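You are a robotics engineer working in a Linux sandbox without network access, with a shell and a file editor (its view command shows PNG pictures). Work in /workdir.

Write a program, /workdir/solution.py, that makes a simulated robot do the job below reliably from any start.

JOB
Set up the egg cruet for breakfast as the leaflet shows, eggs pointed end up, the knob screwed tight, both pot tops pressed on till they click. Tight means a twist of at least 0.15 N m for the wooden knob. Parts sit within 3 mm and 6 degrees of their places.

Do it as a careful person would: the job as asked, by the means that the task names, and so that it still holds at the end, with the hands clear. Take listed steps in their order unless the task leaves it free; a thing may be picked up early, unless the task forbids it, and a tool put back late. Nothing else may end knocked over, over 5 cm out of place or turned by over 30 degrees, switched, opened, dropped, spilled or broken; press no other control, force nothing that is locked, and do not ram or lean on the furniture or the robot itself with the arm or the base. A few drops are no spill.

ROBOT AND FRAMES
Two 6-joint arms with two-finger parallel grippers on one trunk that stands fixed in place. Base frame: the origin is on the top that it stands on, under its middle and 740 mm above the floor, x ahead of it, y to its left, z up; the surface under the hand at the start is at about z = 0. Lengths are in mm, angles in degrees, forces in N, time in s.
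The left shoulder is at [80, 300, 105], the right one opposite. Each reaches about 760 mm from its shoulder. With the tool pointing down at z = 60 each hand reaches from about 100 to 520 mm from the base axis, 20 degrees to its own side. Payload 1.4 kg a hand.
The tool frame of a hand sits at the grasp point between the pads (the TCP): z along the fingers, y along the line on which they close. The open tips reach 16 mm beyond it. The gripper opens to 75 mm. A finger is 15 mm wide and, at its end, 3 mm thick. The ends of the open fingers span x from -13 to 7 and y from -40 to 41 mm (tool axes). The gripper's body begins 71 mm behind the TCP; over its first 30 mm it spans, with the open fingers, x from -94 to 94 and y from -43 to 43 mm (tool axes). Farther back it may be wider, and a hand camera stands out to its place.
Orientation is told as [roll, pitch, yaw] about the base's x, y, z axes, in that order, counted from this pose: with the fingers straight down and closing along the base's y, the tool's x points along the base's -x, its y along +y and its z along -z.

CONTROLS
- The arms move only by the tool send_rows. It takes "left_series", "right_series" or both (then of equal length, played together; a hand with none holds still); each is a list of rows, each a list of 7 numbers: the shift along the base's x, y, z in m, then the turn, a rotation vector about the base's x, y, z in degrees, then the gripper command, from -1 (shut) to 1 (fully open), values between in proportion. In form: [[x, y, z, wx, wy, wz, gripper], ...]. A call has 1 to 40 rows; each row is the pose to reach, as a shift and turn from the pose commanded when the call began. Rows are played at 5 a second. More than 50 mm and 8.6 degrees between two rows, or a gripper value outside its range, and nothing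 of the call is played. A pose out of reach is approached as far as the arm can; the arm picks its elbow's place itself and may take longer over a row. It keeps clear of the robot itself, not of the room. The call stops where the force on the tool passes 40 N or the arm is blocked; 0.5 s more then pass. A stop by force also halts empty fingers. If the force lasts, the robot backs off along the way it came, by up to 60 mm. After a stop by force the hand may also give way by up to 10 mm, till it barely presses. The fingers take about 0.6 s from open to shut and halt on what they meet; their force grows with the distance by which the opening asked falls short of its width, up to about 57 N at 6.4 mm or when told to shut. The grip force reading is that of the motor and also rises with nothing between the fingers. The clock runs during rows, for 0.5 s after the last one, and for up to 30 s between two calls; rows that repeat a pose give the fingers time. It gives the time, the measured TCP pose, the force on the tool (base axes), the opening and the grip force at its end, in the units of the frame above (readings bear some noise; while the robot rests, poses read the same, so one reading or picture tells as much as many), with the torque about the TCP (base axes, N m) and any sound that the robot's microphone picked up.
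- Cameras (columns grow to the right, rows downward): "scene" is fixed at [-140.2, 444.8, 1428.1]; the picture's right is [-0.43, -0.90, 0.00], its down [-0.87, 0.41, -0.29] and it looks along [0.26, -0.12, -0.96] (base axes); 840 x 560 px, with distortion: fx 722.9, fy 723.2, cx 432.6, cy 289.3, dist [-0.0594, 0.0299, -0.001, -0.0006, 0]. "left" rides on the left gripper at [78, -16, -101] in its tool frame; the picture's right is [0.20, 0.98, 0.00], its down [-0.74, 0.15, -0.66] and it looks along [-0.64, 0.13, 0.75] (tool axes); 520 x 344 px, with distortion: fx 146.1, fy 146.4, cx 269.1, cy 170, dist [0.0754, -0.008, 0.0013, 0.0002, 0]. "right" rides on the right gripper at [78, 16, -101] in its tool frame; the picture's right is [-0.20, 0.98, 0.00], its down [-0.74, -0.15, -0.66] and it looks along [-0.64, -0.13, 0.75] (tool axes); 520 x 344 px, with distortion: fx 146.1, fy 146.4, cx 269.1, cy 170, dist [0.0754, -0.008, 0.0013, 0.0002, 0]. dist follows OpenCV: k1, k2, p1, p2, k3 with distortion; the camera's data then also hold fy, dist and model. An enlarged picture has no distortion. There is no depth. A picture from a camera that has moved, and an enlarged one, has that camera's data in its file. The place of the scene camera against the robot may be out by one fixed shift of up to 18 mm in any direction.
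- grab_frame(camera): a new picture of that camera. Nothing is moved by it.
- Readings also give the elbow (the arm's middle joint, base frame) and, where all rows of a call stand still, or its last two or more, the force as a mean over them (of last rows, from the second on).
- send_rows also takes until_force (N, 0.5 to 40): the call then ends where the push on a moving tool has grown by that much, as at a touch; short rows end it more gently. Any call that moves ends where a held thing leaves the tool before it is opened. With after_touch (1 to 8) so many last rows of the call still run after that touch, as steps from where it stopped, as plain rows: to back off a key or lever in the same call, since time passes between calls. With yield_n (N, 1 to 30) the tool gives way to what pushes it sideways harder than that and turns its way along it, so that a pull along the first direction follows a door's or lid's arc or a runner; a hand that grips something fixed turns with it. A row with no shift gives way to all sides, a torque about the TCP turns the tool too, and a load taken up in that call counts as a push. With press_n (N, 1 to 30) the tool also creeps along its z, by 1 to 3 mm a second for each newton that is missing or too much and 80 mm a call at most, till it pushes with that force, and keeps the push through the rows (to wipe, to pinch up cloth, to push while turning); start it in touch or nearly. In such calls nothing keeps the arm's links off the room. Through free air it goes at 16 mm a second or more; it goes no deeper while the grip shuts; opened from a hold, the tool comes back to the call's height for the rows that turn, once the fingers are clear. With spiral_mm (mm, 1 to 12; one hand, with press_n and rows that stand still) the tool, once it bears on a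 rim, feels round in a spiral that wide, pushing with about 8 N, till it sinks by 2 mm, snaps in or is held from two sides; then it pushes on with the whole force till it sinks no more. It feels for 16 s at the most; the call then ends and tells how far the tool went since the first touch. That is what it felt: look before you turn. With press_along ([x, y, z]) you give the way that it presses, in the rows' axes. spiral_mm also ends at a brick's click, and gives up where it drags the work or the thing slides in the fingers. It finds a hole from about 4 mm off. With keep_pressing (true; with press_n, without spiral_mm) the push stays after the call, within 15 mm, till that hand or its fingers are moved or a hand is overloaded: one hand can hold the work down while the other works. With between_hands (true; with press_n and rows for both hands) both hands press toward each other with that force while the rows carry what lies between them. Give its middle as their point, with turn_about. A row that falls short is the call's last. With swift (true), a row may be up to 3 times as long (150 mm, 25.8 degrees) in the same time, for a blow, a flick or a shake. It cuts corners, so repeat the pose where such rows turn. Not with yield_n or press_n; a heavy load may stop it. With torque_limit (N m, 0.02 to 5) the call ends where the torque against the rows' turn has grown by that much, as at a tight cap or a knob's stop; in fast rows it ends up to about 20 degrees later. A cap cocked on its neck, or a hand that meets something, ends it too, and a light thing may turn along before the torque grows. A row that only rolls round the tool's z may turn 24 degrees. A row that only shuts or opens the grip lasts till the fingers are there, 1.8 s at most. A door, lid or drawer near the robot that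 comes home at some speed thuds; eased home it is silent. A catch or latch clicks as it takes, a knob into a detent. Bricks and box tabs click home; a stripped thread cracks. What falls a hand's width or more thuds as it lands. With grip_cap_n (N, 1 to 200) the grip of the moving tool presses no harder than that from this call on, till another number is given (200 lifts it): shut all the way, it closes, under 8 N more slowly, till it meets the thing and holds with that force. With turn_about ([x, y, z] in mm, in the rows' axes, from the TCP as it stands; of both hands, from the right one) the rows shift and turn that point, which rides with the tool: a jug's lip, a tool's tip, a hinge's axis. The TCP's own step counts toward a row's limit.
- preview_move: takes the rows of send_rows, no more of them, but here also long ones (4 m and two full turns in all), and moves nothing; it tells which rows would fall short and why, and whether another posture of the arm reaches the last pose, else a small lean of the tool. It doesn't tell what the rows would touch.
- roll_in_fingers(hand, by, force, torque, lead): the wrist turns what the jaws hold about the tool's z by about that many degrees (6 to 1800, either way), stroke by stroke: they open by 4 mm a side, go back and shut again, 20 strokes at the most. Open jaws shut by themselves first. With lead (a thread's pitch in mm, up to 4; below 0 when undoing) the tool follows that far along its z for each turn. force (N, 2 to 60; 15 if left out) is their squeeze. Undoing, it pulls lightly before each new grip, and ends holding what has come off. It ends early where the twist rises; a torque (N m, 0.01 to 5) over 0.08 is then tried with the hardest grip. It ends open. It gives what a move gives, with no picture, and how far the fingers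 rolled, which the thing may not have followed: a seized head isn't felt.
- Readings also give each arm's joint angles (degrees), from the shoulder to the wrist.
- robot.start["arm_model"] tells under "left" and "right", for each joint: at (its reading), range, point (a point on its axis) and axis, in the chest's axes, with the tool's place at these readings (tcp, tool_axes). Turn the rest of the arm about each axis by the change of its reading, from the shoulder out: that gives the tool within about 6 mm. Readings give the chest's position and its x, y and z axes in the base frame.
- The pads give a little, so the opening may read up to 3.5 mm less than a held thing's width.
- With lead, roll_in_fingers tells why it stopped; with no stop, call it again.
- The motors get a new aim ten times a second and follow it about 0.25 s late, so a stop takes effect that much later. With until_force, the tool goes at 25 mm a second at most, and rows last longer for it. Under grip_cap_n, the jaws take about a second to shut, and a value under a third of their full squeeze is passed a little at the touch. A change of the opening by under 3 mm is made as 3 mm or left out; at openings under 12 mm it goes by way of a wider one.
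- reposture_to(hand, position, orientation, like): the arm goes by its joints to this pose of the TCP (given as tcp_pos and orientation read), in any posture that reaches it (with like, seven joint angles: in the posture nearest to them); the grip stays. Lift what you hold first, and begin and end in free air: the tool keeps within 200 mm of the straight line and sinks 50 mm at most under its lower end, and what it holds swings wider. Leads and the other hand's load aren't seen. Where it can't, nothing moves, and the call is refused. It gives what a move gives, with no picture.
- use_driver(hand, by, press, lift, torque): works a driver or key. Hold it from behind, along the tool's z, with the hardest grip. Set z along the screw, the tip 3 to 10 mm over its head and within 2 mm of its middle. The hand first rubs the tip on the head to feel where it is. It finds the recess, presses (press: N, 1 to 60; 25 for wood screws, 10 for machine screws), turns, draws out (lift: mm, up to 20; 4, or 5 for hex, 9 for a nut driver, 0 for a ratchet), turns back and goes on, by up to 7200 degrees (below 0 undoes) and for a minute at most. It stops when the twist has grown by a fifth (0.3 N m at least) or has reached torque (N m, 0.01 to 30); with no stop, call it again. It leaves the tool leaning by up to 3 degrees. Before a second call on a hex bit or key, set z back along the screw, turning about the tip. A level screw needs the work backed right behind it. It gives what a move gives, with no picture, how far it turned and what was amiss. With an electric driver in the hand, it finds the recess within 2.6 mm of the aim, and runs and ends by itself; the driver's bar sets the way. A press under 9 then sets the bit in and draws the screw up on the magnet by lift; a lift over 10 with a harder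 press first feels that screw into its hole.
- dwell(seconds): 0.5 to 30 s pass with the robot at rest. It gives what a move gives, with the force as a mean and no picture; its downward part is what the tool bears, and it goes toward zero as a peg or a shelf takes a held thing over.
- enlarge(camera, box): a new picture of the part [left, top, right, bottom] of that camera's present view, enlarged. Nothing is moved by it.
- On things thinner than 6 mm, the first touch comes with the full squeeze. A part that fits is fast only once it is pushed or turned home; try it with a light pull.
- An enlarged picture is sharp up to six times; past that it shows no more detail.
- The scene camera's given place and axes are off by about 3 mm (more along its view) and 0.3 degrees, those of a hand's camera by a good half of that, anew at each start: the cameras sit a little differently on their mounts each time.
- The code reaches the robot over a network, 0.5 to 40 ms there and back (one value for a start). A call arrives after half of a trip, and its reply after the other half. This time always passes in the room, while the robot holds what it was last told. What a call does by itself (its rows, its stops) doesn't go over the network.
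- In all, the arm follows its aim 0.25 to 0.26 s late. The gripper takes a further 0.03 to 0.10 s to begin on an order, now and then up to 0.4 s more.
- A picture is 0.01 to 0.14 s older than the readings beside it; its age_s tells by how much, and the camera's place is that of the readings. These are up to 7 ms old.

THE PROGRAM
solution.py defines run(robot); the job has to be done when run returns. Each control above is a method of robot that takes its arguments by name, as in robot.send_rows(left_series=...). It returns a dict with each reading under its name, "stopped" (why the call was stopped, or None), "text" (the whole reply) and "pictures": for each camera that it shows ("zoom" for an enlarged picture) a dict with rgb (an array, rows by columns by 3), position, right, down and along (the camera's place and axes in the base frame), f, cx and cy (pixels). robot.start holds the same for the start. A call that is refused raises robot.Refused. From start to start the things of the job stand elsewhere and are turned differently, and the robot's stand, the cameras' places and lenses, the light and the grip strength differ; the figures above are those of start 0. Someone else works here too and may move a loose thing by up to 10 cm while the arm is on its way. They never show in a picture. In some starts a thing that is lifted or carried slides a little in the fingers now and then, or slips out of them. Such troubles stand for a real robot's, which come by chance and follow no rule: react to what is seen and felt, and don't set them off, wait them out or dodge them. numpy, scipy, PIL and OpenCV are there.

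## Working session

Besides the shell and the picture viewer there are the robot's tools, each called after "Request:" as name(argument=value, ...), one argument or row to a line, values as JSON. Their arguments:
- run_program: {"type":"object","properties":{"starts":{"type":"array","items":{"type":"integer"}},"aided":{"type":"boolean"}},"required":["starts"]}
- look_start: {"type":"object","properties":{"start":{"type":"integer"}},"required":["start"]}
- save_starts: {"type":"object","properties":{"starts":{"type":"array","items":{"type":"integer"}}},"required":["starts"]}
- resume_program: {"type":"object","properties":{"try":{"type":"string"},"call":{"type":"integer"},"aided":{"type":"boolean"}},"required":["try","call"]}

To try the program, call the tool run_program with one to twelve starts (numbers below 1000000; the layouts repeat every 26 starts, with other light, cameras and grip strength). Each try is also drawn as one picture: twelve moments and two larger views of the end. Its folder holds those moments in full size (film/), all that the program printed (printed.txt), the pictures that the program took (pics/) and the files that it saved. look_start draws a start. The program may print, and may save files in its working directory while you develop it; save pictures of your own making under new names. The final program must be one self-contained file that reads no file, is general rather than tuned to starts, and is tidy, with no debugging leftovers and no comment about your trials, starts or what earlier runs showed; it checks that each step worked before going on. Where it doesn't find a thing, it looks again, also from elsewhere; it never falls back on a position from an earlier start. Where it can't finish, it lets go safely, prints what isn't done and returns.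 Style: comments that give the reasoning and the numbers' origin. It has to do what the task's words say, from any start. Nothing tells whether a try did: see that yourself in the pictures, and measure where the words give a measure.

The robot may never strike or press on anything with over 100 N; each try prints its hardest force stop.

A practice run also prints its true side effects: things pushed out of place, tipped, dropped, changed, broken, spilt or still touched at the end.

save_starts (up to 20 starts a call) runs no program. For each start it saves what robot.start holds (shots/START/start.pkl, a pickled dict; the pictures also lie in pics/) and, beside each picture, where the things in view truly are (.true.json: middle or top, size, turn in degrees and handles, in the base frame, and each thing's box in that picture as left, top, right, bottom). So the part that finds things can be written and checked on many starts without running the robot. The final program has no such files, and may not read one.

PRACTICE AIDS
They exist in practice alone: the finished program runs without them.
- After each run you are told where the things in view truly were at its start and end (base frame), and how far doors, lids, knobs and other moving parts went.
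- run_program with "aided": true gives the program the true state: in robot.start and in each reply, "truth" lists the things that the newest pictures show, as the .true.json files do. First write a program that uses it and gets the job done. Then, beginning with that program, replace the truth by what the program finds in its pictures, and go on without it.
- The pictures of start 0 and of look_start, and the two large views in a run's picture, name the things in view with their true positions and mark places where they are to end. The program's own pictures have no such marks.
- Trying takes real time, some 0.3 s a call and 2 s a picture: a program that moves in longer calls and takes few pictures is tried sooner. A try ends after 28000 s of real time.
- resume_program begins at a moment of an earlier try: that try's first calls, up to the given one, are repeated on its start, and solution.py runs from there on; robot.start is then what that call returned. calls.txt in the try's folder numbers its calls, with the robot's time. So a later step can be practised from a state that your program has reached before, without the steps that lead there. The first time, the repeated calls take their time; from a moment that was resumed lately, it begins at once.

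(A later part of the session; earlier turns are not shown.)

Request:
run_program(
  starts=[104,105,106,107,108,109,110,126],
  aided=true,
)

```text
start 104: the program ran to its end; ended at 2472 s after 1592 calls; force stops 0; side effects: none; picture: runs/031_start104/film.png
truly, at the start (base frame, mm): cruet base middle [337.0, 216.0, 63.0], turned -90.0 degrees; column middle [440.0, 412.0, 45.0], turned -89.0 degrees; teal egg cup middle [217.0, 580.0, 27.0], turned 98.0 degrees; boiled egg middle [342.0, 580.0, 32.0], turned -89.0 degrees; teal egg cup middle [143.0, 479.0, 23.0], turned 40.0 degrees; boiled egg middle [343.0, 495.0, 32.0], turned -89.0 degrees; teal egg cup middle [250.0, 408.0, 27.0], turned -89.0 degrees; boiled egg middle [437.0, 582.0, 32.0], turned -89.0 degrees; teal egg cup middle [345.0, 410.0, 27.0], turned -89.0 degrees; boiled egg middle [438.0, 497.0, 32.0], turned -89.0 degrees; salt pot middle [350.0, -98.0, 31.0], turned -90.0 degrees; pepper pot middle [350.0, -164.0, 31.0], turned -90.0 degrees; spoon gallery middle [335.0, -5.0, 13.0], turned -78.0 degrees; egg spoon middle [440.0, 2.0, 61.0], turned -90.0 degrees; egg spoon middle [440.0, -48.0, 61.0], turned -90.0 degrees; egg spoon middle [440.0, -98.0, 61.0], turned -90.0 degrees
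truly, at the end (base frame, mm): cruet base middle [402.0, 216.0, 63.0], turned -89.0 degrees; column middle [403.0, 217.0, 55.0], turned 180.0 degrees; teal egg cup middle [354.0, 263.0, 37.0], turned 8.0 degrees; boiled egg middle [356.0, 166.0, 67.0], turned -150.0 degrees; teal egg cup middle [451.0, 169.0, 37.0], turned -4.0 degrees; boiled egg middle [355.0, 263.0, 67.0], turned -148.0 degrees; teal egg cup middle [449.0, 265.0, 37.0], turned -147.0 degrees; boiled egg middle [450.0, 265.0, 67.0], turned -164.0 degrees; teal egg cup middle [356.0, 167.0, 37.0], turned -89.0 degrees; boiled egg middle [451.0, 168.0, 67.0], turned -148.0 degrees; salt pot middle [400.0, 314.0, 41.0], turned -30.0 degrees; pepper pot middle [404.0, 118.0, 41.0], turned -59.0 degrees; spoon gallery middle [403.0, 216.0, 105.0], turned 1.0 degrees; egg spoon middle [473.0, 105.0, 16.0], turned 173.0 degrees; egg spoon middle [403.0, 252.0, 83.0], turned 1.0 degrees; egg spoon middle [439.0, 217.0, 83.0], turned 92.0 degrees
Setback: the salt has slipped out
Setback: the knob does not sit right
Setback: the knob has slipped out
Setback: the spoon has slipped out
Setback: the spoon is not where it was
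Setback: the spoon does not go in
Setback: the spoon has turned in the fingers
Setback: the spoon is not where it was
Setback: found no spoon
Setback: found no spoon
Not done: 3 x spoon

start 105: the program ran to its end; ended at 1568 s after 1203 calls; force stops 0; side effects: none; picture: runs/031_start105/film.png
truly, at the start (base frame, mm): cruet base middle [368.0, 221.0, 63.0], turned -93.0 degrees; column middle [430.0, 422.0, 45.0], turned -90.0 degrees; teal egg cup middle [122.0, 578.0, 23.0], turned 81.0 degrees; boiled egg middle [335.0, 592.0, 32.0], turned -90.0 degrees; teal egg cup middle [131.0, 501.0, 23.0], turned 70.0 degrees; boiled egg middle [335.0, 507.0, 32.0], turned -90.0 degrees; teal egg cup middle [240.0, 422.0, 27.0], turned -90.0 degrees; boiled egg middle [430.0, 592.0, 32.0], turned -90.0 degrees; teal egg cup middle [335.0, 422.0, 27.0], turned -90.0 degrees; boiled egg middle [430.0, 507.0, 32.0], turned -90.0 degrees; salt pot middle [350.0, -98.0, 31.0], turned -90.0 degrees; pepper pot middle [350.0, -164.0, 31.0], turned -90.0 degrees; spoon gallery middle [335.0, -5.0, 13.0], turned -78.0 degrees; egg spoon middle [440.0, 2.0, 61.0], turned -90.0 degrees; egg spoon middle [440.0, -48.0, 61.0], turned -90.0 degrees; egg spoon middle [440.0, -98.0, 61.0], turned -90.0 degrees
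truly, at the end (base frame, mm): cruet base middle [368.0, 221.0, 63.0], turned -93.0 degrees; column middle [368.0, 221.0, 55.0], turned -123.0 degrees; teal egg cup middle [319.0, 175.0, 37.0], turned 33.0 degrees; boiled egg middle [319.0, 175.0, 67.0], turned -168.0 degrees; teal egg cup middle [414.0, 170.0, 37.0], turned 8.0 degrees; boiled egg middle [323.0, 270.0, 67.0], turned -152.0 degrees; teal egg cup middle [323.0, 271.0, 37.0], turned 177.0 degrees; boiled egg middle [415.0, 170.0, 67.0], turned -168.0 degrees; teal egg cup middle [419.0, 266.0, 37.0], turned 95.0 degrees; boiled egg middle [418.0, 265.0, 67.0], turned -152.0 degrees; salt pot middle [374.0, 318.0, 41.0], turned -32.0 degrees; pepper pot middle [364.0, 123.0, 41.0], turned -34.0 degrees; spoon gallery middle [368.0, 221.0, 104.0], turned -3.0 degrees; egg spoon middle [371.0, 256.0, 83.0], turned 177.0 degrees; egg spoon middle [333.0, 222.0, 83.0], turned -94.0 degrees; egg spoon middle [367.0, 184.0, 83.0], turned -3.0 degrees
Setback: the cup has slipped out
Setback: the pepper is not where it was
Setback: the gallery has slipped out
The cruet is set up.

start 106: the program ran to its end; ended at 1392 s after 1047 calls; force stops 0; side effects: none; picture: runs/031_start106/film.png
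truly, at the start (base frame, mm): cruet base middle [299.0, 152.0, 63.0], turned -174.0 degrees; column middle [426.0, 316.0, 45.0], turned -90.0 degrees; teal egg cup middle [66.0, 457.0, 23.0], turned 67.0 degrees; boiled egg middle [329.0, 485.0, 32.0], turned -90.0 degrees; teal egg cup middle [218.0, 386.0, 27.0], turned 39.0 degrees; boiled egg middle [330.0, 400.0, 32.0], turned -90.0 degrees; teal egg cup middle [236.0, 314.0, 27.0], turned -90.0 degrees; boiled egg middle [424.0, 486.0, 32.0], turned -90.0 degrees; teal egg cup middle [331.0, 315.0, 27.0], turned -90.0 degrees; boiled egg middle [425.0, 401.0, 32.0], turned -90.0 degrees; salt pot middle [350.0, -198.0, 31.0], turned -90.0 degrees; pepper pot middle [350.0, -264.0, 31.0], turned -90.0 degrees; spoon gallery middle [335.0, -105.0, 13.0], turned -78.0 degrees; egg spoon middle [440.0, -98.0, 61.0], turned -90.0 degrees; egg spoon middle [440.0, -148.0, 61.0], turned -90.0 degrees; egg spoon middle [440.0, -198.0, 61.0], turned -90.0 degrees
truly, at the end (base frame, mm): cruet base middle [299.0, 152.0, 63.0], turned -174.0 degrees; column middle [299.0, 152.0, 55.0], turned -158.0 degrees; teal egg cup middle [352.0, 110.0, 37.0], turned 14.0 degrees; boiled egg middle [353.0, 109.0, 67.0], turned -157.0 degrees; teal egg cup middle [342.0, 205.0, 37.0], turned 61.0 degrees; boiled egg middle [255.0, 99.0, 67.0], turned -128.0 degrees; teal egg cup middle [246.0, 195.0, 37.0], turned 171.0 degrees; boiled egg middle [341.0, 206.0, 67.0], turned -158.0 degrees; teal egg cup middle [256.0, 99.0, 37.0], turned 173.0 degrees; boiled egg middle [246.0, 194.0, 67.0], turned -159.0 degrees; salt pot middle [395.0, 163.0, 41.0], turned 36.0 degrees; pepper pot middle [201.0, 141.0, 41.0], turned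 22.0 degrees; spoon gallery middle [299.0, 152.0, 104.0], turned 6.0 degrees; egg spoon middle [296.0, 187.0, 83.0], turned -174.0 degrees; egg spoon middle [304.0, 116.0, 83.0], turned 6.0 degrees; egg spoon middle [263.0, 148.0, 83.0], turned -84.0 degrees
Setback: the cup has slipped out
Setback: the base is not where it was
Setback: the pepper does not sit right
Setback: the gallery has slipped out
The cruet is set up.

start 107: the program ran to its end; ended at 1866 s after 1384 calls; force stops 0; side effects: none; picture: runs/031_start107/film.png
truly, at the start (base frame, mm): cruet base middle [340.0, -87.0, 63.0], turned -91.0 degrees; column middle [430.0, 122.0, 45.0], turned -90.0 degrees; teal egg cup middle [226.0, 314.0, 27.0], turned 175.0 degrees; boiled egg middle [335.0, 292.0, 32.0], turned -90.0 degrees; teal egg cup middle [113.0, 147.0, 23.0], turned -65.0 degrees; boiled egg middle [335.0, 207.0, 32.0], turned -90.0 degrees; teal egg cup middle [240.0, 122.0, 27.0], turned -90.0 degrees; boiled egg middle [430.0, 292.0, 32.0], turned -90.0 degrees; teal egg cup middle [335.0, 122.0, 27.0], turned -90.0 degrees; boiled egg middle [430.0, 207.0, 32.0], turned -90.0 degrees; salt pot middle [350.0, -398.0, 31.0], turned -90.0 degrees; pepper pot middle [350.0, -464.0, 31.0], turned -90.0 degrees; spoon gallery middle [335.0, -305.0, 13.0], turned -78.0 degrees; egg spoon middle [440.0, -298.0, 61.0], turned -90.0 degrees; egg spoon middle [440.0, -348.0, 61.0], turned -90.0 degrees; egg spoon middle [440.0, -398.0, 61.0], turned -90.0 degrees
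truly, at the end (base frame, mm): cruet base middle [340.0, -87.0, 63.0], turned -91.0 degrees; column middle [340.0, -88.0, 55.0], turned -167.0 degrees; teal egg cup middle [291.0, -136.0, 37.0], turned 178.0 degrees; boiled egg middle [388.0, -41.0, 67.0], turned -135.0 degrees; teal egg cup middle [292.0, -39.0, 37.0], turned -123.0 degrees; boiled egg middle [389.0, -136.0, 67.0], turned -120.0 degrees; teal egg cup middle [388.0, -136.0, 37.0], turned -168.0 degrees; boiled egg middle [292.0, -137.0, 67.0], turned -149.0 degrees; teal egg cup middle [389.0, -40.0, 37.0], turned -120.0 degrees; boiled egg middle [291.0, -39.0, 67.0], turned -106.0 degrees; salt pot middle [341.0, 10.0, 41.0], turned -30.0 degrees; pepper pot middle [340.0, -186.0, 41.0], turned -50.0 degrees; spoon gallery middle [340.0, -88.0, 104.0], turned 180.0 degrees; egg spoon middle [376.0, -89.0, 83.0], turned 90.0 degrees; egg spoon middle [341.0, -52.0, 83.0], turned 180.0 degrees; egg spoon middle [341.0, -124.0, 83.0], turned 0.0 degrees
Setback: the column has slipped out
Setback: the column has slid in the fingers
Setback: the column had to be put down
Setback: the cup is not where it was
Setback: the gallery has slipped out
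Setback: the knob has slipped out
Setback: the spoon has slipped out
The cruet is set up.

start 108: the program ran to its end; ended at 2176 s after 1246 calls; force stops 0; side effects: none; picture: runs/031_start108/film.png
truly, at the start (base frame, mm): cruet base middle [258.0, -142.0, 63.0], turned 173.0 degrees; column middle [430.0, 22.0, 45.0], turned -90.0 degrees; teal egg cup middle [129.0, 182.0, 23.0], turned 131.0 degrees; boiled egg middle [335.0, 192.0, 32.0], turned -90.0 degrees; teal egg cup middle [123.0, 89.0, 23.0], turned -17.0 degrees; boiled egg middle [335.0, 107.0, 32.0], turned -90.0 degrees; teal egg cup middle [240.0, 22.0, 27.0], turned -90.0 degrees; boiled egg middle [430.0, 192.0, 32.0], turned -90.0 degrees; teal egg cup middle [335.0, 22.0, 27.0], turned -90.0 degrees; boiled egg middle [430.0, 107.0, 32.0], turned -90.0 degrees; salt pot middle [350.0, -498.0, 31.0], turned -90.0 degrees; pepper pot middle [350.0, -564.0, 31.0], turned -90.0 degrees; spoon gallery middle [335.0, -405.0, 13.0], turned -78.0 degrees; egg spoon middle [440.0, -398.0, 61.0], turned -90.0 degrees; egg spoon middle [440.0, -448.0, 61.0], turned -90.0 degrees; egg spoon middle [440.0, -498.0, 61.0], turned -90.0 degrees
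truly, at the end (base frame, mm): cruet base middle [258.0, -142.0, 63.0], turned 173.0 degrees; column middle [257.0, -142.0, 55.0], turned -67.0 degrees; teal egg cup middle [216.0, -89.0, 37.0], turned -162.0 degrees; boiled egg middle [216.0, -89.0, 67.0], turned 173.0 degrees; teal egg cup middle [311.0, -101.0, 37.0], turned 66.0 degrees; boiled egg middle [204.0, -184.0, 67.0], turned -176.0 degrees; teal egg cup middle [300.0, -196.0, 37.0], turned -157.0 degrees; boiled egg middle [311.0, -101.0, 67.0], turned -112.0 degrees; teal egg cup middle [204.0, -185.0, 37.0], turned -107.0 degrees; boiled egg middle [301.0, -196.0, 67.0], turned -82.0 degrees; salt pot middle [356.0, -155.0, 41.0], turned -53.0 degrees; pepper pot middle [161.0, -130.0, 41.0], turned -23.0 degrees; spoon gallery middle [258.0, -143.0, 104.0], turned 173.0 degrees; egg spoon middle [561.0, -371.0, 8.0], turned -3.0 degrees; egg spoon middle [441.0, -449.0, 61.0], turned -90.0 degrees; egg spoon middle [440.0, -498.0, 61.0], turned -90.0 degrees
Setback: the base is not where it was
Setback: the cup has slipped out
Setback: the silver has slipped out
Setback: the gallery has slipped out
Setback: the spoon has slipped out
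Setback: found no spoon
Setback: found no spoon
Not done: 4 x spoon

start 109: the program ran to its end; ended at 1820 s after 1362 calls; force stops 0; side effects: none; picture: runs/031_start109/film.png
truly, at the start (base frame, mm): cruet base middle [363.0, 68.0, 63.0], turned 80.0 degrees; column middle [430.0, 272.0, 45.0], turned -90.0 degrees; teal egg cup middle [62.0, 501.0, 23.0], turned 51.0 degrees; boiled egg middle [335.0, 442.0, 32.0], turned -90.0 degrees; teal egg cup middle [275.0, 362.0, 27.0], turned 88.0 degrees; boiled egg middle [335.0, 357.0, 32.0], turned -90.0 degrees; teal egg cup middle [240.0, 272.0, 27.0], turned -90.0 degrees; boiled egg middle [430.0, 442.0, 32.0], turned -90.0 degrees; teal egg cup middle [335.0, 272.0, 27.0], turned -90.0 degrees; boiled egg middle [430.0, 357.0, 32.0], turned -90.0 degrees; salt pot middle [355.0, -249.0, 31.0], turned -90.0 degrees; pepper pot middle [355.0, -315.0, 31.0], turned -90.0 degrees; spoon gallery middle [340.0, -156.0, 13.0], turned -78.0 degrees; egg spoon middle [445.0, -149.0, 61.0], turned -90.0 degrees; egg spoon middle [445.0, -199.0, 61.0], turned -90.0 degrees; egg spoon middle [445.0, -249.0, 61.0], turned -90.0 degrees
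truly, at the end (base frame, mm): cruet base middle [363.0, 68.0, 63.0], turned 80.0 degrees; column middle [363.0, 69.0, 55.0], turned -130.0 degrees; teal egg cup middle [324.0, 124.0, 37.0], turned -50.0 degrees; boiled egg middle [323.0, 124.0, 67.0], turned -42.0 degrees; teal egg cup middle [419.0, 107.0, 37.0], turned 64.0 degrees; boiled egg middle [402.0, 12.0, 67.0], turned -160.0 degrees; teal egg cup middle [401.0, 13.0, 37.0], turned -100.0 degrees; boiled egg middle [418.0, 107.0, 67.0], turned -145.0 degrees; teal egg cup middle [307.0, 29.0, 37.0], turned -79.0 degrees; boiled egg middle [307.0, 28.0, 67.0], turned -129.0 degrees; salt pot middle [346.0, -28.0, 41.0], turned -52.0 degrees; pepper pot middle [379.0, 165.0, 41.0], turned 100.0 degrees; spoon gallery middle [363.0, 68.0, 104.0], turned -10.0 degrees; egg spoon middle [328.0, 74.0, 83.0], turned -100.0 degrees; egg spoon middle [370.0, 103.0, 83.0], turned 170.0 degrees; egg spoon middle [399.0, 61.0, 83.0], turned 80.0 degrees
Setback: the column has slipped out
Setback: the cup has slipped out
Setback: the cup has slipped out
Setback: the salt has slipped out
Setback: the pepper has slid in the fingers
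Setback: the pepper had to be put down
Setback: the pepper is not where it was
Setback: the egg has slipped out
Setback: the egg has slipped out
Setback: the spoon has slipped out
Setback: the spoon has slipped out
The cruet is set up.

start 110: the program ran to its end; ended at 1502 s after 1103 calls; force stops 0; side effects: none; picture: runs/031_start110/film.png
truly, at the start (base frame, mm): cruet base middle [266.0, 90.0, 63.0], turned 6.0 degrees; column middle [406.0, 271.0, 45.0], turned -90.0 degrees; teal egg cup middle [217.0, 442.0, 27.0], turned -90.0 degrees; boiled egg middle [312.0, 441.0, 32.0], turned -90.0 degrees; teal egg cup middle [187.0, 362.0, 27.0], turned 103.0 degrees; boiled egg middle [312.0, 356.0, 32.0], turned -90.0 degrees; teal egg cup middle [216.0, 272.0, 27.0], turned -90.0 degrees; boiled egg middle [407.0, 441.0, 32.0], turned -90.0 degrees; teal egg cup middle [311.0, 271.0, 27.0], turned -90.0 degrees; boiled egg middle [407.0, 356.0, 32.0], turned -90.0 degrees; salt pot middle [350.0, -248.0, 31.0], turned -90.0 degrees; pepper pot middle [350.0, -314.0, 31.0], turned -90.0 degrees; spoon gallery middle [335.0, -155.0, 13.0], turned -78.0 degrees; egg spoon middle [440.0, -148.0, 61.0], turned -90.0 degrees; egg spoon middle [440.0, -198.0, 61.0], turned -90.0 degrees; egg spoon middle [440.0, -248.0, 61.0], turned -90.0 degrees
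truly, at the end (base frame, mm): cruet base middle [266.0, 89.0, 63.0], turned 6.0 degrees; column middle [267.0, 89.0, 55.0], turned -31.0 degrees; teal egg cup middle [309.0, 142.0, 37.0], turned -100.0 degrees; boiled egg middle [223.0, 36.0, 67.0], turned -145.0 degrees; teal egg cup middle [214.0, 132.0, 37.0], turned 95.0 degrees; boiled egg middle [319.0, 47.0, 67.0], turned -144.0 degrees; teal egg cup middle [223.0, 37.0, 37.0], turned -114.0 degrees; boiled egg middle [213.0, 133.0, 67.0], turned -174.0 degrees; teal egg cup middle [319.0, 47.0, 37.0], turned 29.0 degrees; boiled egg middle [309.0, 141.0, 67.0], turned -145.0 degrees; salt pot middle [169.0, 79.0, 41.0], turned -22.0 degrees; pepper pot middle [363.0, 99.0, 41.0], turned -45.0 degrees; spoon gallery middle [266.0, 90.0, 104.0], turned 6.0 degrees; egg spoon middle [262.0, 125.0, 83.0], turned -174.0 degrees; egg spoon middle [231.0, 86.0, 83.0], turned -84.0 degrees; egg spoon middle [302.0, 93.0, 83.0], turned 96.0 degrees
Setback: the column has slipped out
Setback: the cup has slipped out
Setback: the spoon has slipped out
Setback: no hand can bring the spoon to its place
Setback: no hand can bring the spoon to its place
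Not done: 1 x spoon

start 126: the program ran to its end; ended at 1444 s after 1071 calls; force stops 0; side effects: none; picture: runs/031_start126/film.png
truly, at the start (base frame, mm): cruet base middle [365.0, 27.0, 63.0], turned -91.0 degrees; column middle [408.0, 216.0, 45.0], turned -90.0 degrees; boiled egg middle [314.0, 386.0, 32.0], turned -90.0 degrees; teal egg cup middle [218.0, 301.0, 27.0], turned -90.0 degrees; boiled egg middle [313.0, 301.0, 32.0], turned -90.0 degrees; teal egg cup middle [218.0, 216.0, 27.0], turned -90.0 degrees; boiled egg middle [409.0, 386.0, 32.0], turned -90.0 degrees; teal egg cup middle [313.0, 216.0, 27.0], turned -90.0 degrees; boiled egg middle [408.0, 301.0, 32.0], turned -90.0 degrees; salt pot middle [362.0, -299.0, 31.0], turned -92.0 degrees; pepper pot middle [359.0, -365.0, 31.0], turned -92.0 degrees; spoon gallery middle [350.0, -206.0, 13.0], turned -80.0 degrees; egg spoon middle [455.0, -202.0, 61.0], turned -92.0 degrees; egg spoon middle [453.0, -252.0, 61.0], turned -92.0 degrees; egg spoon middle [452.0, -302.0, 61.0], turned -92.0 degrees; egg spoon middle [450.0, -352.0, 61.0], turned -92.0 degrees
truly, at the end (base frame, mm): cruet base middle [365.0, 27.0, 63.0], turned -91.0 degrees; column middle [365.0, 27.0, 55.0], turned -153.0 degrees; teal egg cup middle [414.0, 73.0, 37.0], turned 43.0 degrees; boiled egg middle [317.0, 75.0, 67.0], turned -151.0 degrees; teal egg cup middle [318.0, 75.0, 37.0], turned 179.0 degrees; boiled egg middle [413.0, 73.0, 67.0], turned -156.0 degrees; teal egg cup middle [412.0, -22.0, 37.0], turned -137.0 degrees; boiled egg middle [316.0, -19.0, 67.0], turned -135.0 degrees; teal egg cup middle [316.0, -20.0, 37.0], turned 178.0 degrees; boiled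 egg middle [413.0, -23.0, 67.0], turned -106.0 degrees; salt pot middle [367.0, 124.0, 41.0], turned -63.0 degrees; pepper pot middle [363.0, -72.0, 41.0], turned -48.0 degrees; spoon gallery middle [365.0, 27.0, 104.0], turned -1.0 degrees; egg spoon middle [330.0, 28.0, 83.0], turned -91.0 degrees; egg spoon middle [402.0, 27.0, 83.0], turned 89.0 degrees; egg spoon middle [366.0, 63.0, 83.0], turned 178.0 degrees
Setback: the gold is not where it was
Setback: the knob has slipped out
Setback: the knob has turned in the fingers
The cruet is set up.
```

```bash
cd /workdir; for d in runs/031_*; do echo "== $d $(tail -1 $d/say.txt)"; grep -E "TROUBLE|LOST|MISSED|SHAKEN|DROP|SHOVE|RELAY|left the tool" $d/say.txt | cut -c1-130; awk '$1>90' $d/say.txt | grep " cand " | cut -c1-160; done
```

```text
== runs/031_start104 1592 cpu 995.6 489 MB
0 DROPS ['pot', 'spoon'] None
24 LOST base [347.46 209.74   0.  ] 0.07 421.0
69 LOST tray [321.93 -95.06   0.  ] 0.24 104.0
278 DROP salt [ 361.42 -103.48  109.13]
280 TROUBLE the salt has slipped out
280 LOST salt [ 361.78 -105.55  114.02] 0.73 182.0
685 TROUBLE the knob does not sit right
704   !! left stopped in row 6 (left hand): the held thing left the tool; the commanded pose is now the measured one None 5.3 [ 4.
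704 TROUBLE the knob has slipped out
704 LOST knob [388.55 222.69 212.65] 0.82 101.0
780 MOVE spoon left 31.23 [451.   3.   8.] to [414. 252.  30.] lean 50 yaw -90 RELAY
803 DROP spoon [461.25  56.74 118.93]
805 TROUBLE the spoon has slipped out
805 LOST spoon [456.56  55.75 119.96] 0.57 240.0
816 MOVE spoon left 29.56 [452. -46.   8.] to [414. 252.  30.] lean 50 yaw -90 RELAY
880 LOST spoon [500.03  58.85   1.3 ] 0.05 71.0
881 TROUBLE the spoon is not where it was
893 MOVE spoon left 25.18 [452. -97.   8.] to [380. 215.  30.] lean 55 yaw 0 RELAY
976   MISSED 70.41
991   MISSED 70.8
1015   MISSED 70.06
1030   MISSED 69.87
1052   MISSED 70.04
1056 TROUBLE the spoon does not go in
1056 MOVE spoon left 40.46 [415. 255. 100.] to [417. 181.  30.] lean 26 yaw 1 RELAY
1129 MOVE spoon right 24.97 [ 453. -147.    8.] to [453.   4.   8.] lean 45 yaw 0 RELAY
1210   MISSED 71.5
1232   MISSED 71.69
1237 TROUBLE the spoon has turned in the fingers
1237 MOVE spoon left 26.99 [414. 257. 108.] to [381. 216.  30.] lean 52 yaw 0 RELAY
1245 LOST spoon [414.76 247.93  30.  ] 0.15 247.0
1245 TROUBLE the spoon is not where it was
1408 TROUBLE found no spoon
1567 TROUBLE found no spoon
1589   MISSED 7.3
1589 LOST spoon [293.97 189.41  26.3 ] 0.61 109.0
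286 cand pot 1.19>1.22@362,-106/0 0.74>0.36@354,-95/99
709 cand knob 0.99>0.94@418,217/0
816 cand spoon 0.65>0.82@496,59/88
893 cand spoon 0.79>0.85@474,45/87
1255 cand spoon 0.55>0.54@412,587/90 0.57>0.40@409,582/90 0.62>0.32@318,427/89
1292 cand spoon 0.55>0.44@281,54/89
1319 cand spoon 0.56>0.33@408,578/92 0.60>0.29@414,586/90
1334 cand spoon 0.55>0.32@380,-389/93
1343 cand spoon 0.58>0.41@480,-462/92 0.57>0.38@537,-463/92
1373 cand spoon 0.55>0.39@-38,-387/97 0.55>0.29@116,-457/96
1417 cand spoon 0.65>0.49@414,587/90
1475 cand spoon 0.61>0.50@413,586/90
1499 cand spoon 0.60>0.57@436,-394/89
1508 cand spoon 0.55>0.35@276,53/89
1520 cand spoon 0.55>0.34@114,-458/96 0.55>0.26@31,-384/93
1546 cand spoon 0.61>0.40@538,-462/92
== runs/031_start105 1203 cpu 255.87 485 MB
0 DROPS ['cup', 'gallery'] None
112 DROP cup [318.43 338.04  65.4 ]
114 TROUBLE the cup has slipped out
114 LOST cup [317.9  336.89  67.32] 0.74 437.0
296 LOST pepper [ 340.07 -174.56    4.  ] 0.14 268.0
296 TROUBLE the pepper is not where it was
591 DROP gallery [330.77  -2.94  47.07]
593 TROUBLE the gallery has slipped out
593 LOST gallery [329.42  -2.98  49.65] 0.7 787.0
636 MOVE knob right 18.54 [ 74. -79.  13.] to [222.   0.  17.] lean 66 yaw -6 RELAY
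916 MOVE spoon left 36.67 [432.  -6.   8.] to [365. 178.  30.] lean 35 yaw 0 RELAY
1003 MOVE spoon right 24.59 [ 433. -156.    8.] to [361. 176.  30.] lean 55 yaw 0 RELAY
121 cand cup 0.91>0.78@315,352/80
302 cand pot 1.09>1.20@383,-131/0 0.82>0.55@369,-138/87
601 cand gallery 1.04>1.19@328,-3/0 0.70>0.71@327,1/160
== runs/031_start106 1047 cpu 238.54 483 MB
0 DROPS ['cup', 'gallery'] cup
111 SHOVE [-58.8    3.14   0.     0.     0.   -16.55]
112 DROP cup [324.05 280.38  47.49]
114 TROUBLE the cup has slipped out
114 LOST cup [325.17 280.39  50.86] 0.76 430.0
140 LOST base [234.96 142.13   0.  ] 0.07 777.0
140 TROUBLE the base is not where it was
322 TROUBLE the pepper does not sit right
584 DROP gallery [338.71 -99.29  41.15]
586 TROUBLE the gallery has slipped out
586 LOST gallery [337.72 -98.76  41.46] 0.74 790.0
839 MOVE spoon right 17.03 [ 438. -265.    8.] to [303. 101.  30.] lean 40 yaw 0 RELAY
122 cand cup 1.11>1.26@338,285/1 0.55>0.39@385,297/77
142 cand base 0.94>0.94@296,136/0
594 cand gallery 0.91>1.22@336,-98/5 0.70>0.65@335,-95/153
== runs/031_start107 1384 cpu 314.69 499 MB
0 DROPS ['column', 'gallery', 'knob', 'spoon'] None
65 DROP column [409.64  91.01  67.32]
67 TROUBLE the column has slipped out
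67 LOST column [410.64  87.96  71.62] 0.59 273.0
74 MOVE column left 16.99 [414. 106.  21.] to [ 163. -149.   15.] lean -75 yaw 180 RELAY
87 TROUBLE the column has slid in the fingers
105 LOST column [142.08  46.02  20.91] 0.27 363.0
107 TROUBLE the column had to be put down
254 LOST cup [109.37 158.57   0.  ] 0.05 537.0
254 TROUBLE the cup is not where it was
668 DROP gallery [ 363.11 -240.11  120.75]
670 TROUBLE the gallery has slipped out
670 LOST gallery [ 362.67 -239.6   120.28] 0.72 787.0
719 DROP knob [ 281.26 -241.25  100.42]
721 TROUBLE the knob has slipped out
721 LOST knob [ 280.02 -240.46  100.27] 0.84 103.0
965 DROP spoon [ 398.94 -474.09  168.51]
967 TROUBLE the spoon has slipped out
967 LOST spoon [ 397.68 -475.54  168.58] 0.54 227.0
982 MOVE spoon right 19.34 [ 438. -287.    8.] to [ 438. -438.    8.] lean 20 yaw 0 RELAY
1067 MOVE spoon right 11.13 [ 437. -339.    8.] to [302. -78.  30.] lean 20 yaw 0 RELAY
1200   MISSED 70.92
1218   MISSED 71.11
1242 MOVE spoon right 31.51 [ 381. -474.    6.] to [ 264. -461.    7.] lean -75 yaw 0 RELAY
1269   MISSED 2.11
1288 MOVE spoon right 22.95 [ 264. -460.    7.] to [ 439. -439.    8.] lean 60 yaw 180 RELAY
114 cand column 0.71>0.78@155,8/94
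269 cand cup 1.26>1.28@140,222/0 0.65>0.61@145,228/177
677 cand gallery 0.68>1.19@363,-246/7 0.61>0.92@363,-247/173
728 cand knob 0.91>1.18@281,-346/76 0.58>0.55@281,-326/8
982 cand spoon 1.21>1.10@380,-472/89 1.04>0.86@380,-473/96 0.55>0.37@313,-749/91 0.55>0.36@288,88/91 0.56>0.26@242,530/92
== runs/031_start108 1246 cpu 954.4 492 MB
0 DROPS ['cup', 'top', 'gallery', 'spoon'] column
78 SHOVE [-47.56  10.34   0.     0.     0.    13.62]
83 LOST base [ 204.11 -142.27    0.  ] 0.07 316.0
83 TROUBLE the base is not where it was
120 DROP cup [333.55  16.2   50.02]
122 TROUBLE the cup has slipped out
122 LOST cup [334.58  16.23  57.36] 0.67 415.0
352 DROP silver [ 311.85 -526.26   60.52]
354 TROUBLE the silver has slipped out
354 LOST silver [ 312.87 -525.96   60.15] 0.85 86.0
611 DROP gallery [ 325.23 -325.38  127.25]
613 TROUBLE the gallery has slipped out
613 LOST gallery [ 324.84 -327.75  131.86] 0.72 779.0
874 MOVE spoon right 13.37 [ 432. -405.    8.] to [ 214. -149.   30.] lean 30 yaw 0 RELAY
889 DROP spoon [ 454.75 -410.12  153.05]
891 TROUBLE the spoon has slipped out
891 LOST spoon [ 454.44 -414.5   155.27] 0.68 301.0
1072 TROUBLE found no spoon
1244 TROUBLE found no spoon
130 cand cup 1.09>1.14@331,20/1
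363 cand top 0.91>1.12@326,-538/1 0.85>0.80@325,-537/172 0.58>0.52@334,-439/103 0.60>0.41@333,-545/100
620 cand gallery 0.65>1.23@330,-320/8 0.63>0.53@328,-319/158
895 cand spoon 0.56>0.43@577,-375/89
907 cand spoon 0.55>0.43@251,224/94
977 cand spoon 0.55>0.39@367,-355/87
1025 cand spoon 0.62>0.03@325,-521/90
1072 cand spoon 0.56>0.36@601,-385/93
1099 cand spoon 0.58>0.33@363,-356/90
1244 cand spoon 0.55>0.38@507,-354/90 0.57>0.36@364,-356/88
== runs/031_start109 1362 cpu 329.4 461 MB
0 DROPS ['cup', 'spoon'] None
75   !! left stopped in row 4 (left hand): the held thing left the tool; the commanded pose is now the measured one None 17.7 [0.7
75 TROUBLE the column has slipped out
75 LOST column [427.17 262.47  55.63] 0.62 347.0
140   !! left stopped in row 4 (left hand): the held thing left the tool; the commanded pose is now the measured one None 37.4 [-1
140 TROUBLE the cup has slipped out
140 LOST cup [318.54 231.75  48.32] 0.7 448.0
264   !! left stopped in row 7 (left hand): the held thing left the tool; the commanded pose is now the measured one None 21.1 [-1
264 TROUBLE the cup has slipped out
264 LOST cup [237.06 313.95 101.85] 0.68 443.0
330   !! right stopped in row 6 (right hand): the held thing left the tool; the commanded pose is now the measured one None 0.0 [-
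330 TROUBLE the salt has slipped out
330 LOST salt [ 354.24 -223.56   95.17] 0.75 182.0
396 TROUBLE the pepper has slid in the fingers
407   MISSED 23.28
407 LOST pepper [215.79 -46.63  42.28] 0.28 156.0
409 TROUBLE the pepper had to be put down
422 LOST pepper [209.91 -57.07   0.  ] 0.05 253.0
422 TROUBLE the pepper is not where it was
559   !! left stopped in row 9 (left hand): the held thing left the tool; the commanded pose is now the measured one None 22.4 [2.
559 TROUBLE the egg has slipped out
559 LOST egg [387.4  370.98  92.15] 0.72 163.0
715   !! left stopped in row 7 (left hand): the held thing left the tool; the commanded pose is now the measured one None 13.7 [-6
715 TROUBLE the egg has slipped out
715 LOST egg [363.43 405.37 132.79] 0.68 161.0
974 MOVE spoon right 22.29 [ 437. -307.    8.] to [350.  25.  30.] lean 35 yaw 0 RELAY
994 DROP spoon [ 382.7  -276.32  153.27]
996 TROUBLE the spoon has slipped out
996 LOST spoon [ 381.6  -275.01  153.89] 0.75 293.0
1011 MOVE spoon right 23.33 [ 439. -257.    8.] to [350.  25.  30.] lean 35 yaw 0 RELAY
1111 MOVE spoon right 14.61 [ 442. -206.    8.] to [318.  66.  30.] lean 55 yaw 0 RELAY
1244 MOVE spoon right 24.2 [ 370. -264.   13.] to [ 325. -229.    7.] lean -105 yaw 0 RELAY
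1273   MISSED 2.09
1306   !! left stopped in row 3 (left hand): the held thing left the tool; the commanded pose is now the measured one None 0.2 [0.
1306 TROUBLE the spoon has slipped out
1306 LOST spoon [ 321.37 -223.49   12.48] 0.49 263.0
148 cand cup 1.06>1.19@322,265/0
273 cand cup 1.07>1.14@250,299/0 0.59>0.45@280,263/77
337 cand pot 1.21>1.35@351,-237/0
415 cand pot 0.92>0.95@209,-58/1
429 cand pot 0.85>0.91@137,-88/1
567 cand egg 1.08>1.20@359,409/86
722 cand egg 1.35>1.19@361,398/92 0.59>0.41@372,384/5
1011 cand spoon 1.15>1.23@375,-281/93 1.04>0.59@374,-281/88 0.63>0.55@516,-78/90 0.56>0.46@509,274/91 0.60>0.35@212,728/91
1315 cand spoon 0.94>1.00@327,-234/91 1.04>0.93@327,-234/88 0.60>0.52@275,-182/92 0.55>0.47@275,-182/92
== runs/031_start110 1103 cpu 291.82 489 MB
0 DROPS ['column', 'cup', 'spoon'] cup
72 DROP column [402.78 207.94  68.76]
74 TROUBLE the column has slipped out
74 LOST column [404.2  207.08  72.82] 0.69 351.0
148 SHOVE [-52.42  40.49   0.     0.     0.    13.59]
149 DROP cup [318.22 217.88  76.87]
151 TROUBLE the cup has slipped out
151 LOST cup [318.16 216.6   78.01] 0.76 434.0
155 LOST base [219.58 121.06   0.  ] 0.12 235.0
873 MOVE spoon right 15.75 [ 446. -308.    8.] to [276.  44.  30.] lean 25 yaw 0 RELAY
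890 DROP spoon [ 437.38 -309.74  122.13]
892 TROUBLE the spoon has slipped out
892 LOST spoon [ 437.02 -309.86  123.66] 0.73 308.0
908 MOVE spoon right 15.92 [ 448. -257.    8.] to [276.  44.  30.] lean 25 yaw 0 RELAY
1086 LOST spoon [ 388.19 -303.32    7.91] 0.59 73.0
1086 TROUBLE no hand can bring the spoon to its place
1101 LOST spoon [ 389.35 -304.36    6.68] 0.59 73.0
1101 TROUBLE no hand can bring the spoon to its place
155 cand base 0.87>0.87@271,83/0 0.71>0.71@272,83/0
159 cand cup 1.25>1.21@320,234/81
908 cand spoon 1.15>1.08@390,-305/90 0.97>0.88@390,-305/92 0.66>0.43@289,735/94
1101 cand spoon 1.11>0.94@389,-304/89 0.99>0.92@389,-304/92 0.61>0.20@290,732/89
== runs/031_start126 1071 cpu 221.42 479 MB
0 DROPS ['knob'] None
343 LOST gold [ 262.24 -304.27    4.  ] 0.08 147.0
343 TROUBLE the gold is not where it was
564 MOVE knob right 13.39 [ 294. -260.   16.] to [252. -12.  13.] lean 66 yaw -39 RELAY
578 DROP knob [ 288.74 -245.74   61.37]
580 TROUBLE the knob has slipped out
580 LOST knob [ 289.19 -244.83   64.13] 0.73 107.0
588 MOVE knob right 13.4 [ 289. -246.   16.] to [252. -12.  13.] lean 66 yaw -39 RELAY
634 TROUBLE the knob has turned in the fingers
812 MOVE spoon right 23.46 [ 460. -262.    8.] to [372. -21.  30.] lean 25 yaw 0 RELAY
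901 MOVE spoon right 10.95 [ 458. -313.    8.] to [335.  17.  30.] lean 30 yaw 0 RELAY
349 cand top 1.30>1.41@284,-359/1 1.10>1.15@282,-359/179 0.73>0.51@284,-359/83
588 cand knob 1.08>1.16@289,-246/88
```

```bash
cd /workdir && export OMP_NUM_THREADS=1 && cat dev/build.py && python dev/build.py final && wc -l solution.py src/*.py && python -c "import ast;ast.parse(open('solution.py').read())" && grep -n "DEV\|truth\|open(" solution.py | head
```

```text
# build.py final | build.py main.py [RUN CALL]
import sys,glob,re,pickle,base64,zlib
sys.path.insert(0,'/workdir/dev')
src=''.join(open(f).read().rstrip('\n')+'\n\n\n' for f in sorted(glob.glob('/workdir/src/*.py')))
if sys.argv[1]=='final':
    src=''.join(l for l in src.splitlines(True) if '#DEV' not in l).rstrip('\n')+'\n'
else:
    src+=open('/workdir/dev/rec.py').read()+'\nSTATE=None\n'
    if len(sys.argv)>2:
        from load import rundir
        f=open(rundir(sys.argv[2])+'/states.pkl','rb');S=[]
        while True:
            try: S.append(pickle.load(f))
            except Exception: break
        s=[x for x in S if x[1] in('bring','look') and x[0]<=int(sys.argv[3])][-1];print('state at',s[0],s[1])
        src+='STATE=_pk.loads(_zl.decompress(_b64.b64decode(%r)))\n'%base64.b64encode(zlib.compress(pickle.dumps(s[3])))
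    src+=''.join(open('/workdir/dev/'+f).read()+'\n' for f in sys.argv[1].split(','))
open('/workdir/solution.py','w').write(src);compile(src,'s','exec');print(len(src.splitlines()),'lines')
1985 lines
  1985 solution.py
   147 src/a_kin.py
   255 src/b_shapes.py
   226 src/c_vision.py
   173 src/d_arm.py
   113 src/e_scene.py
   392 src/f_bench.py
   192 src/g_plan.py
   113 src/h_scout.py
   402 src/i_job.py
  3998 total
```

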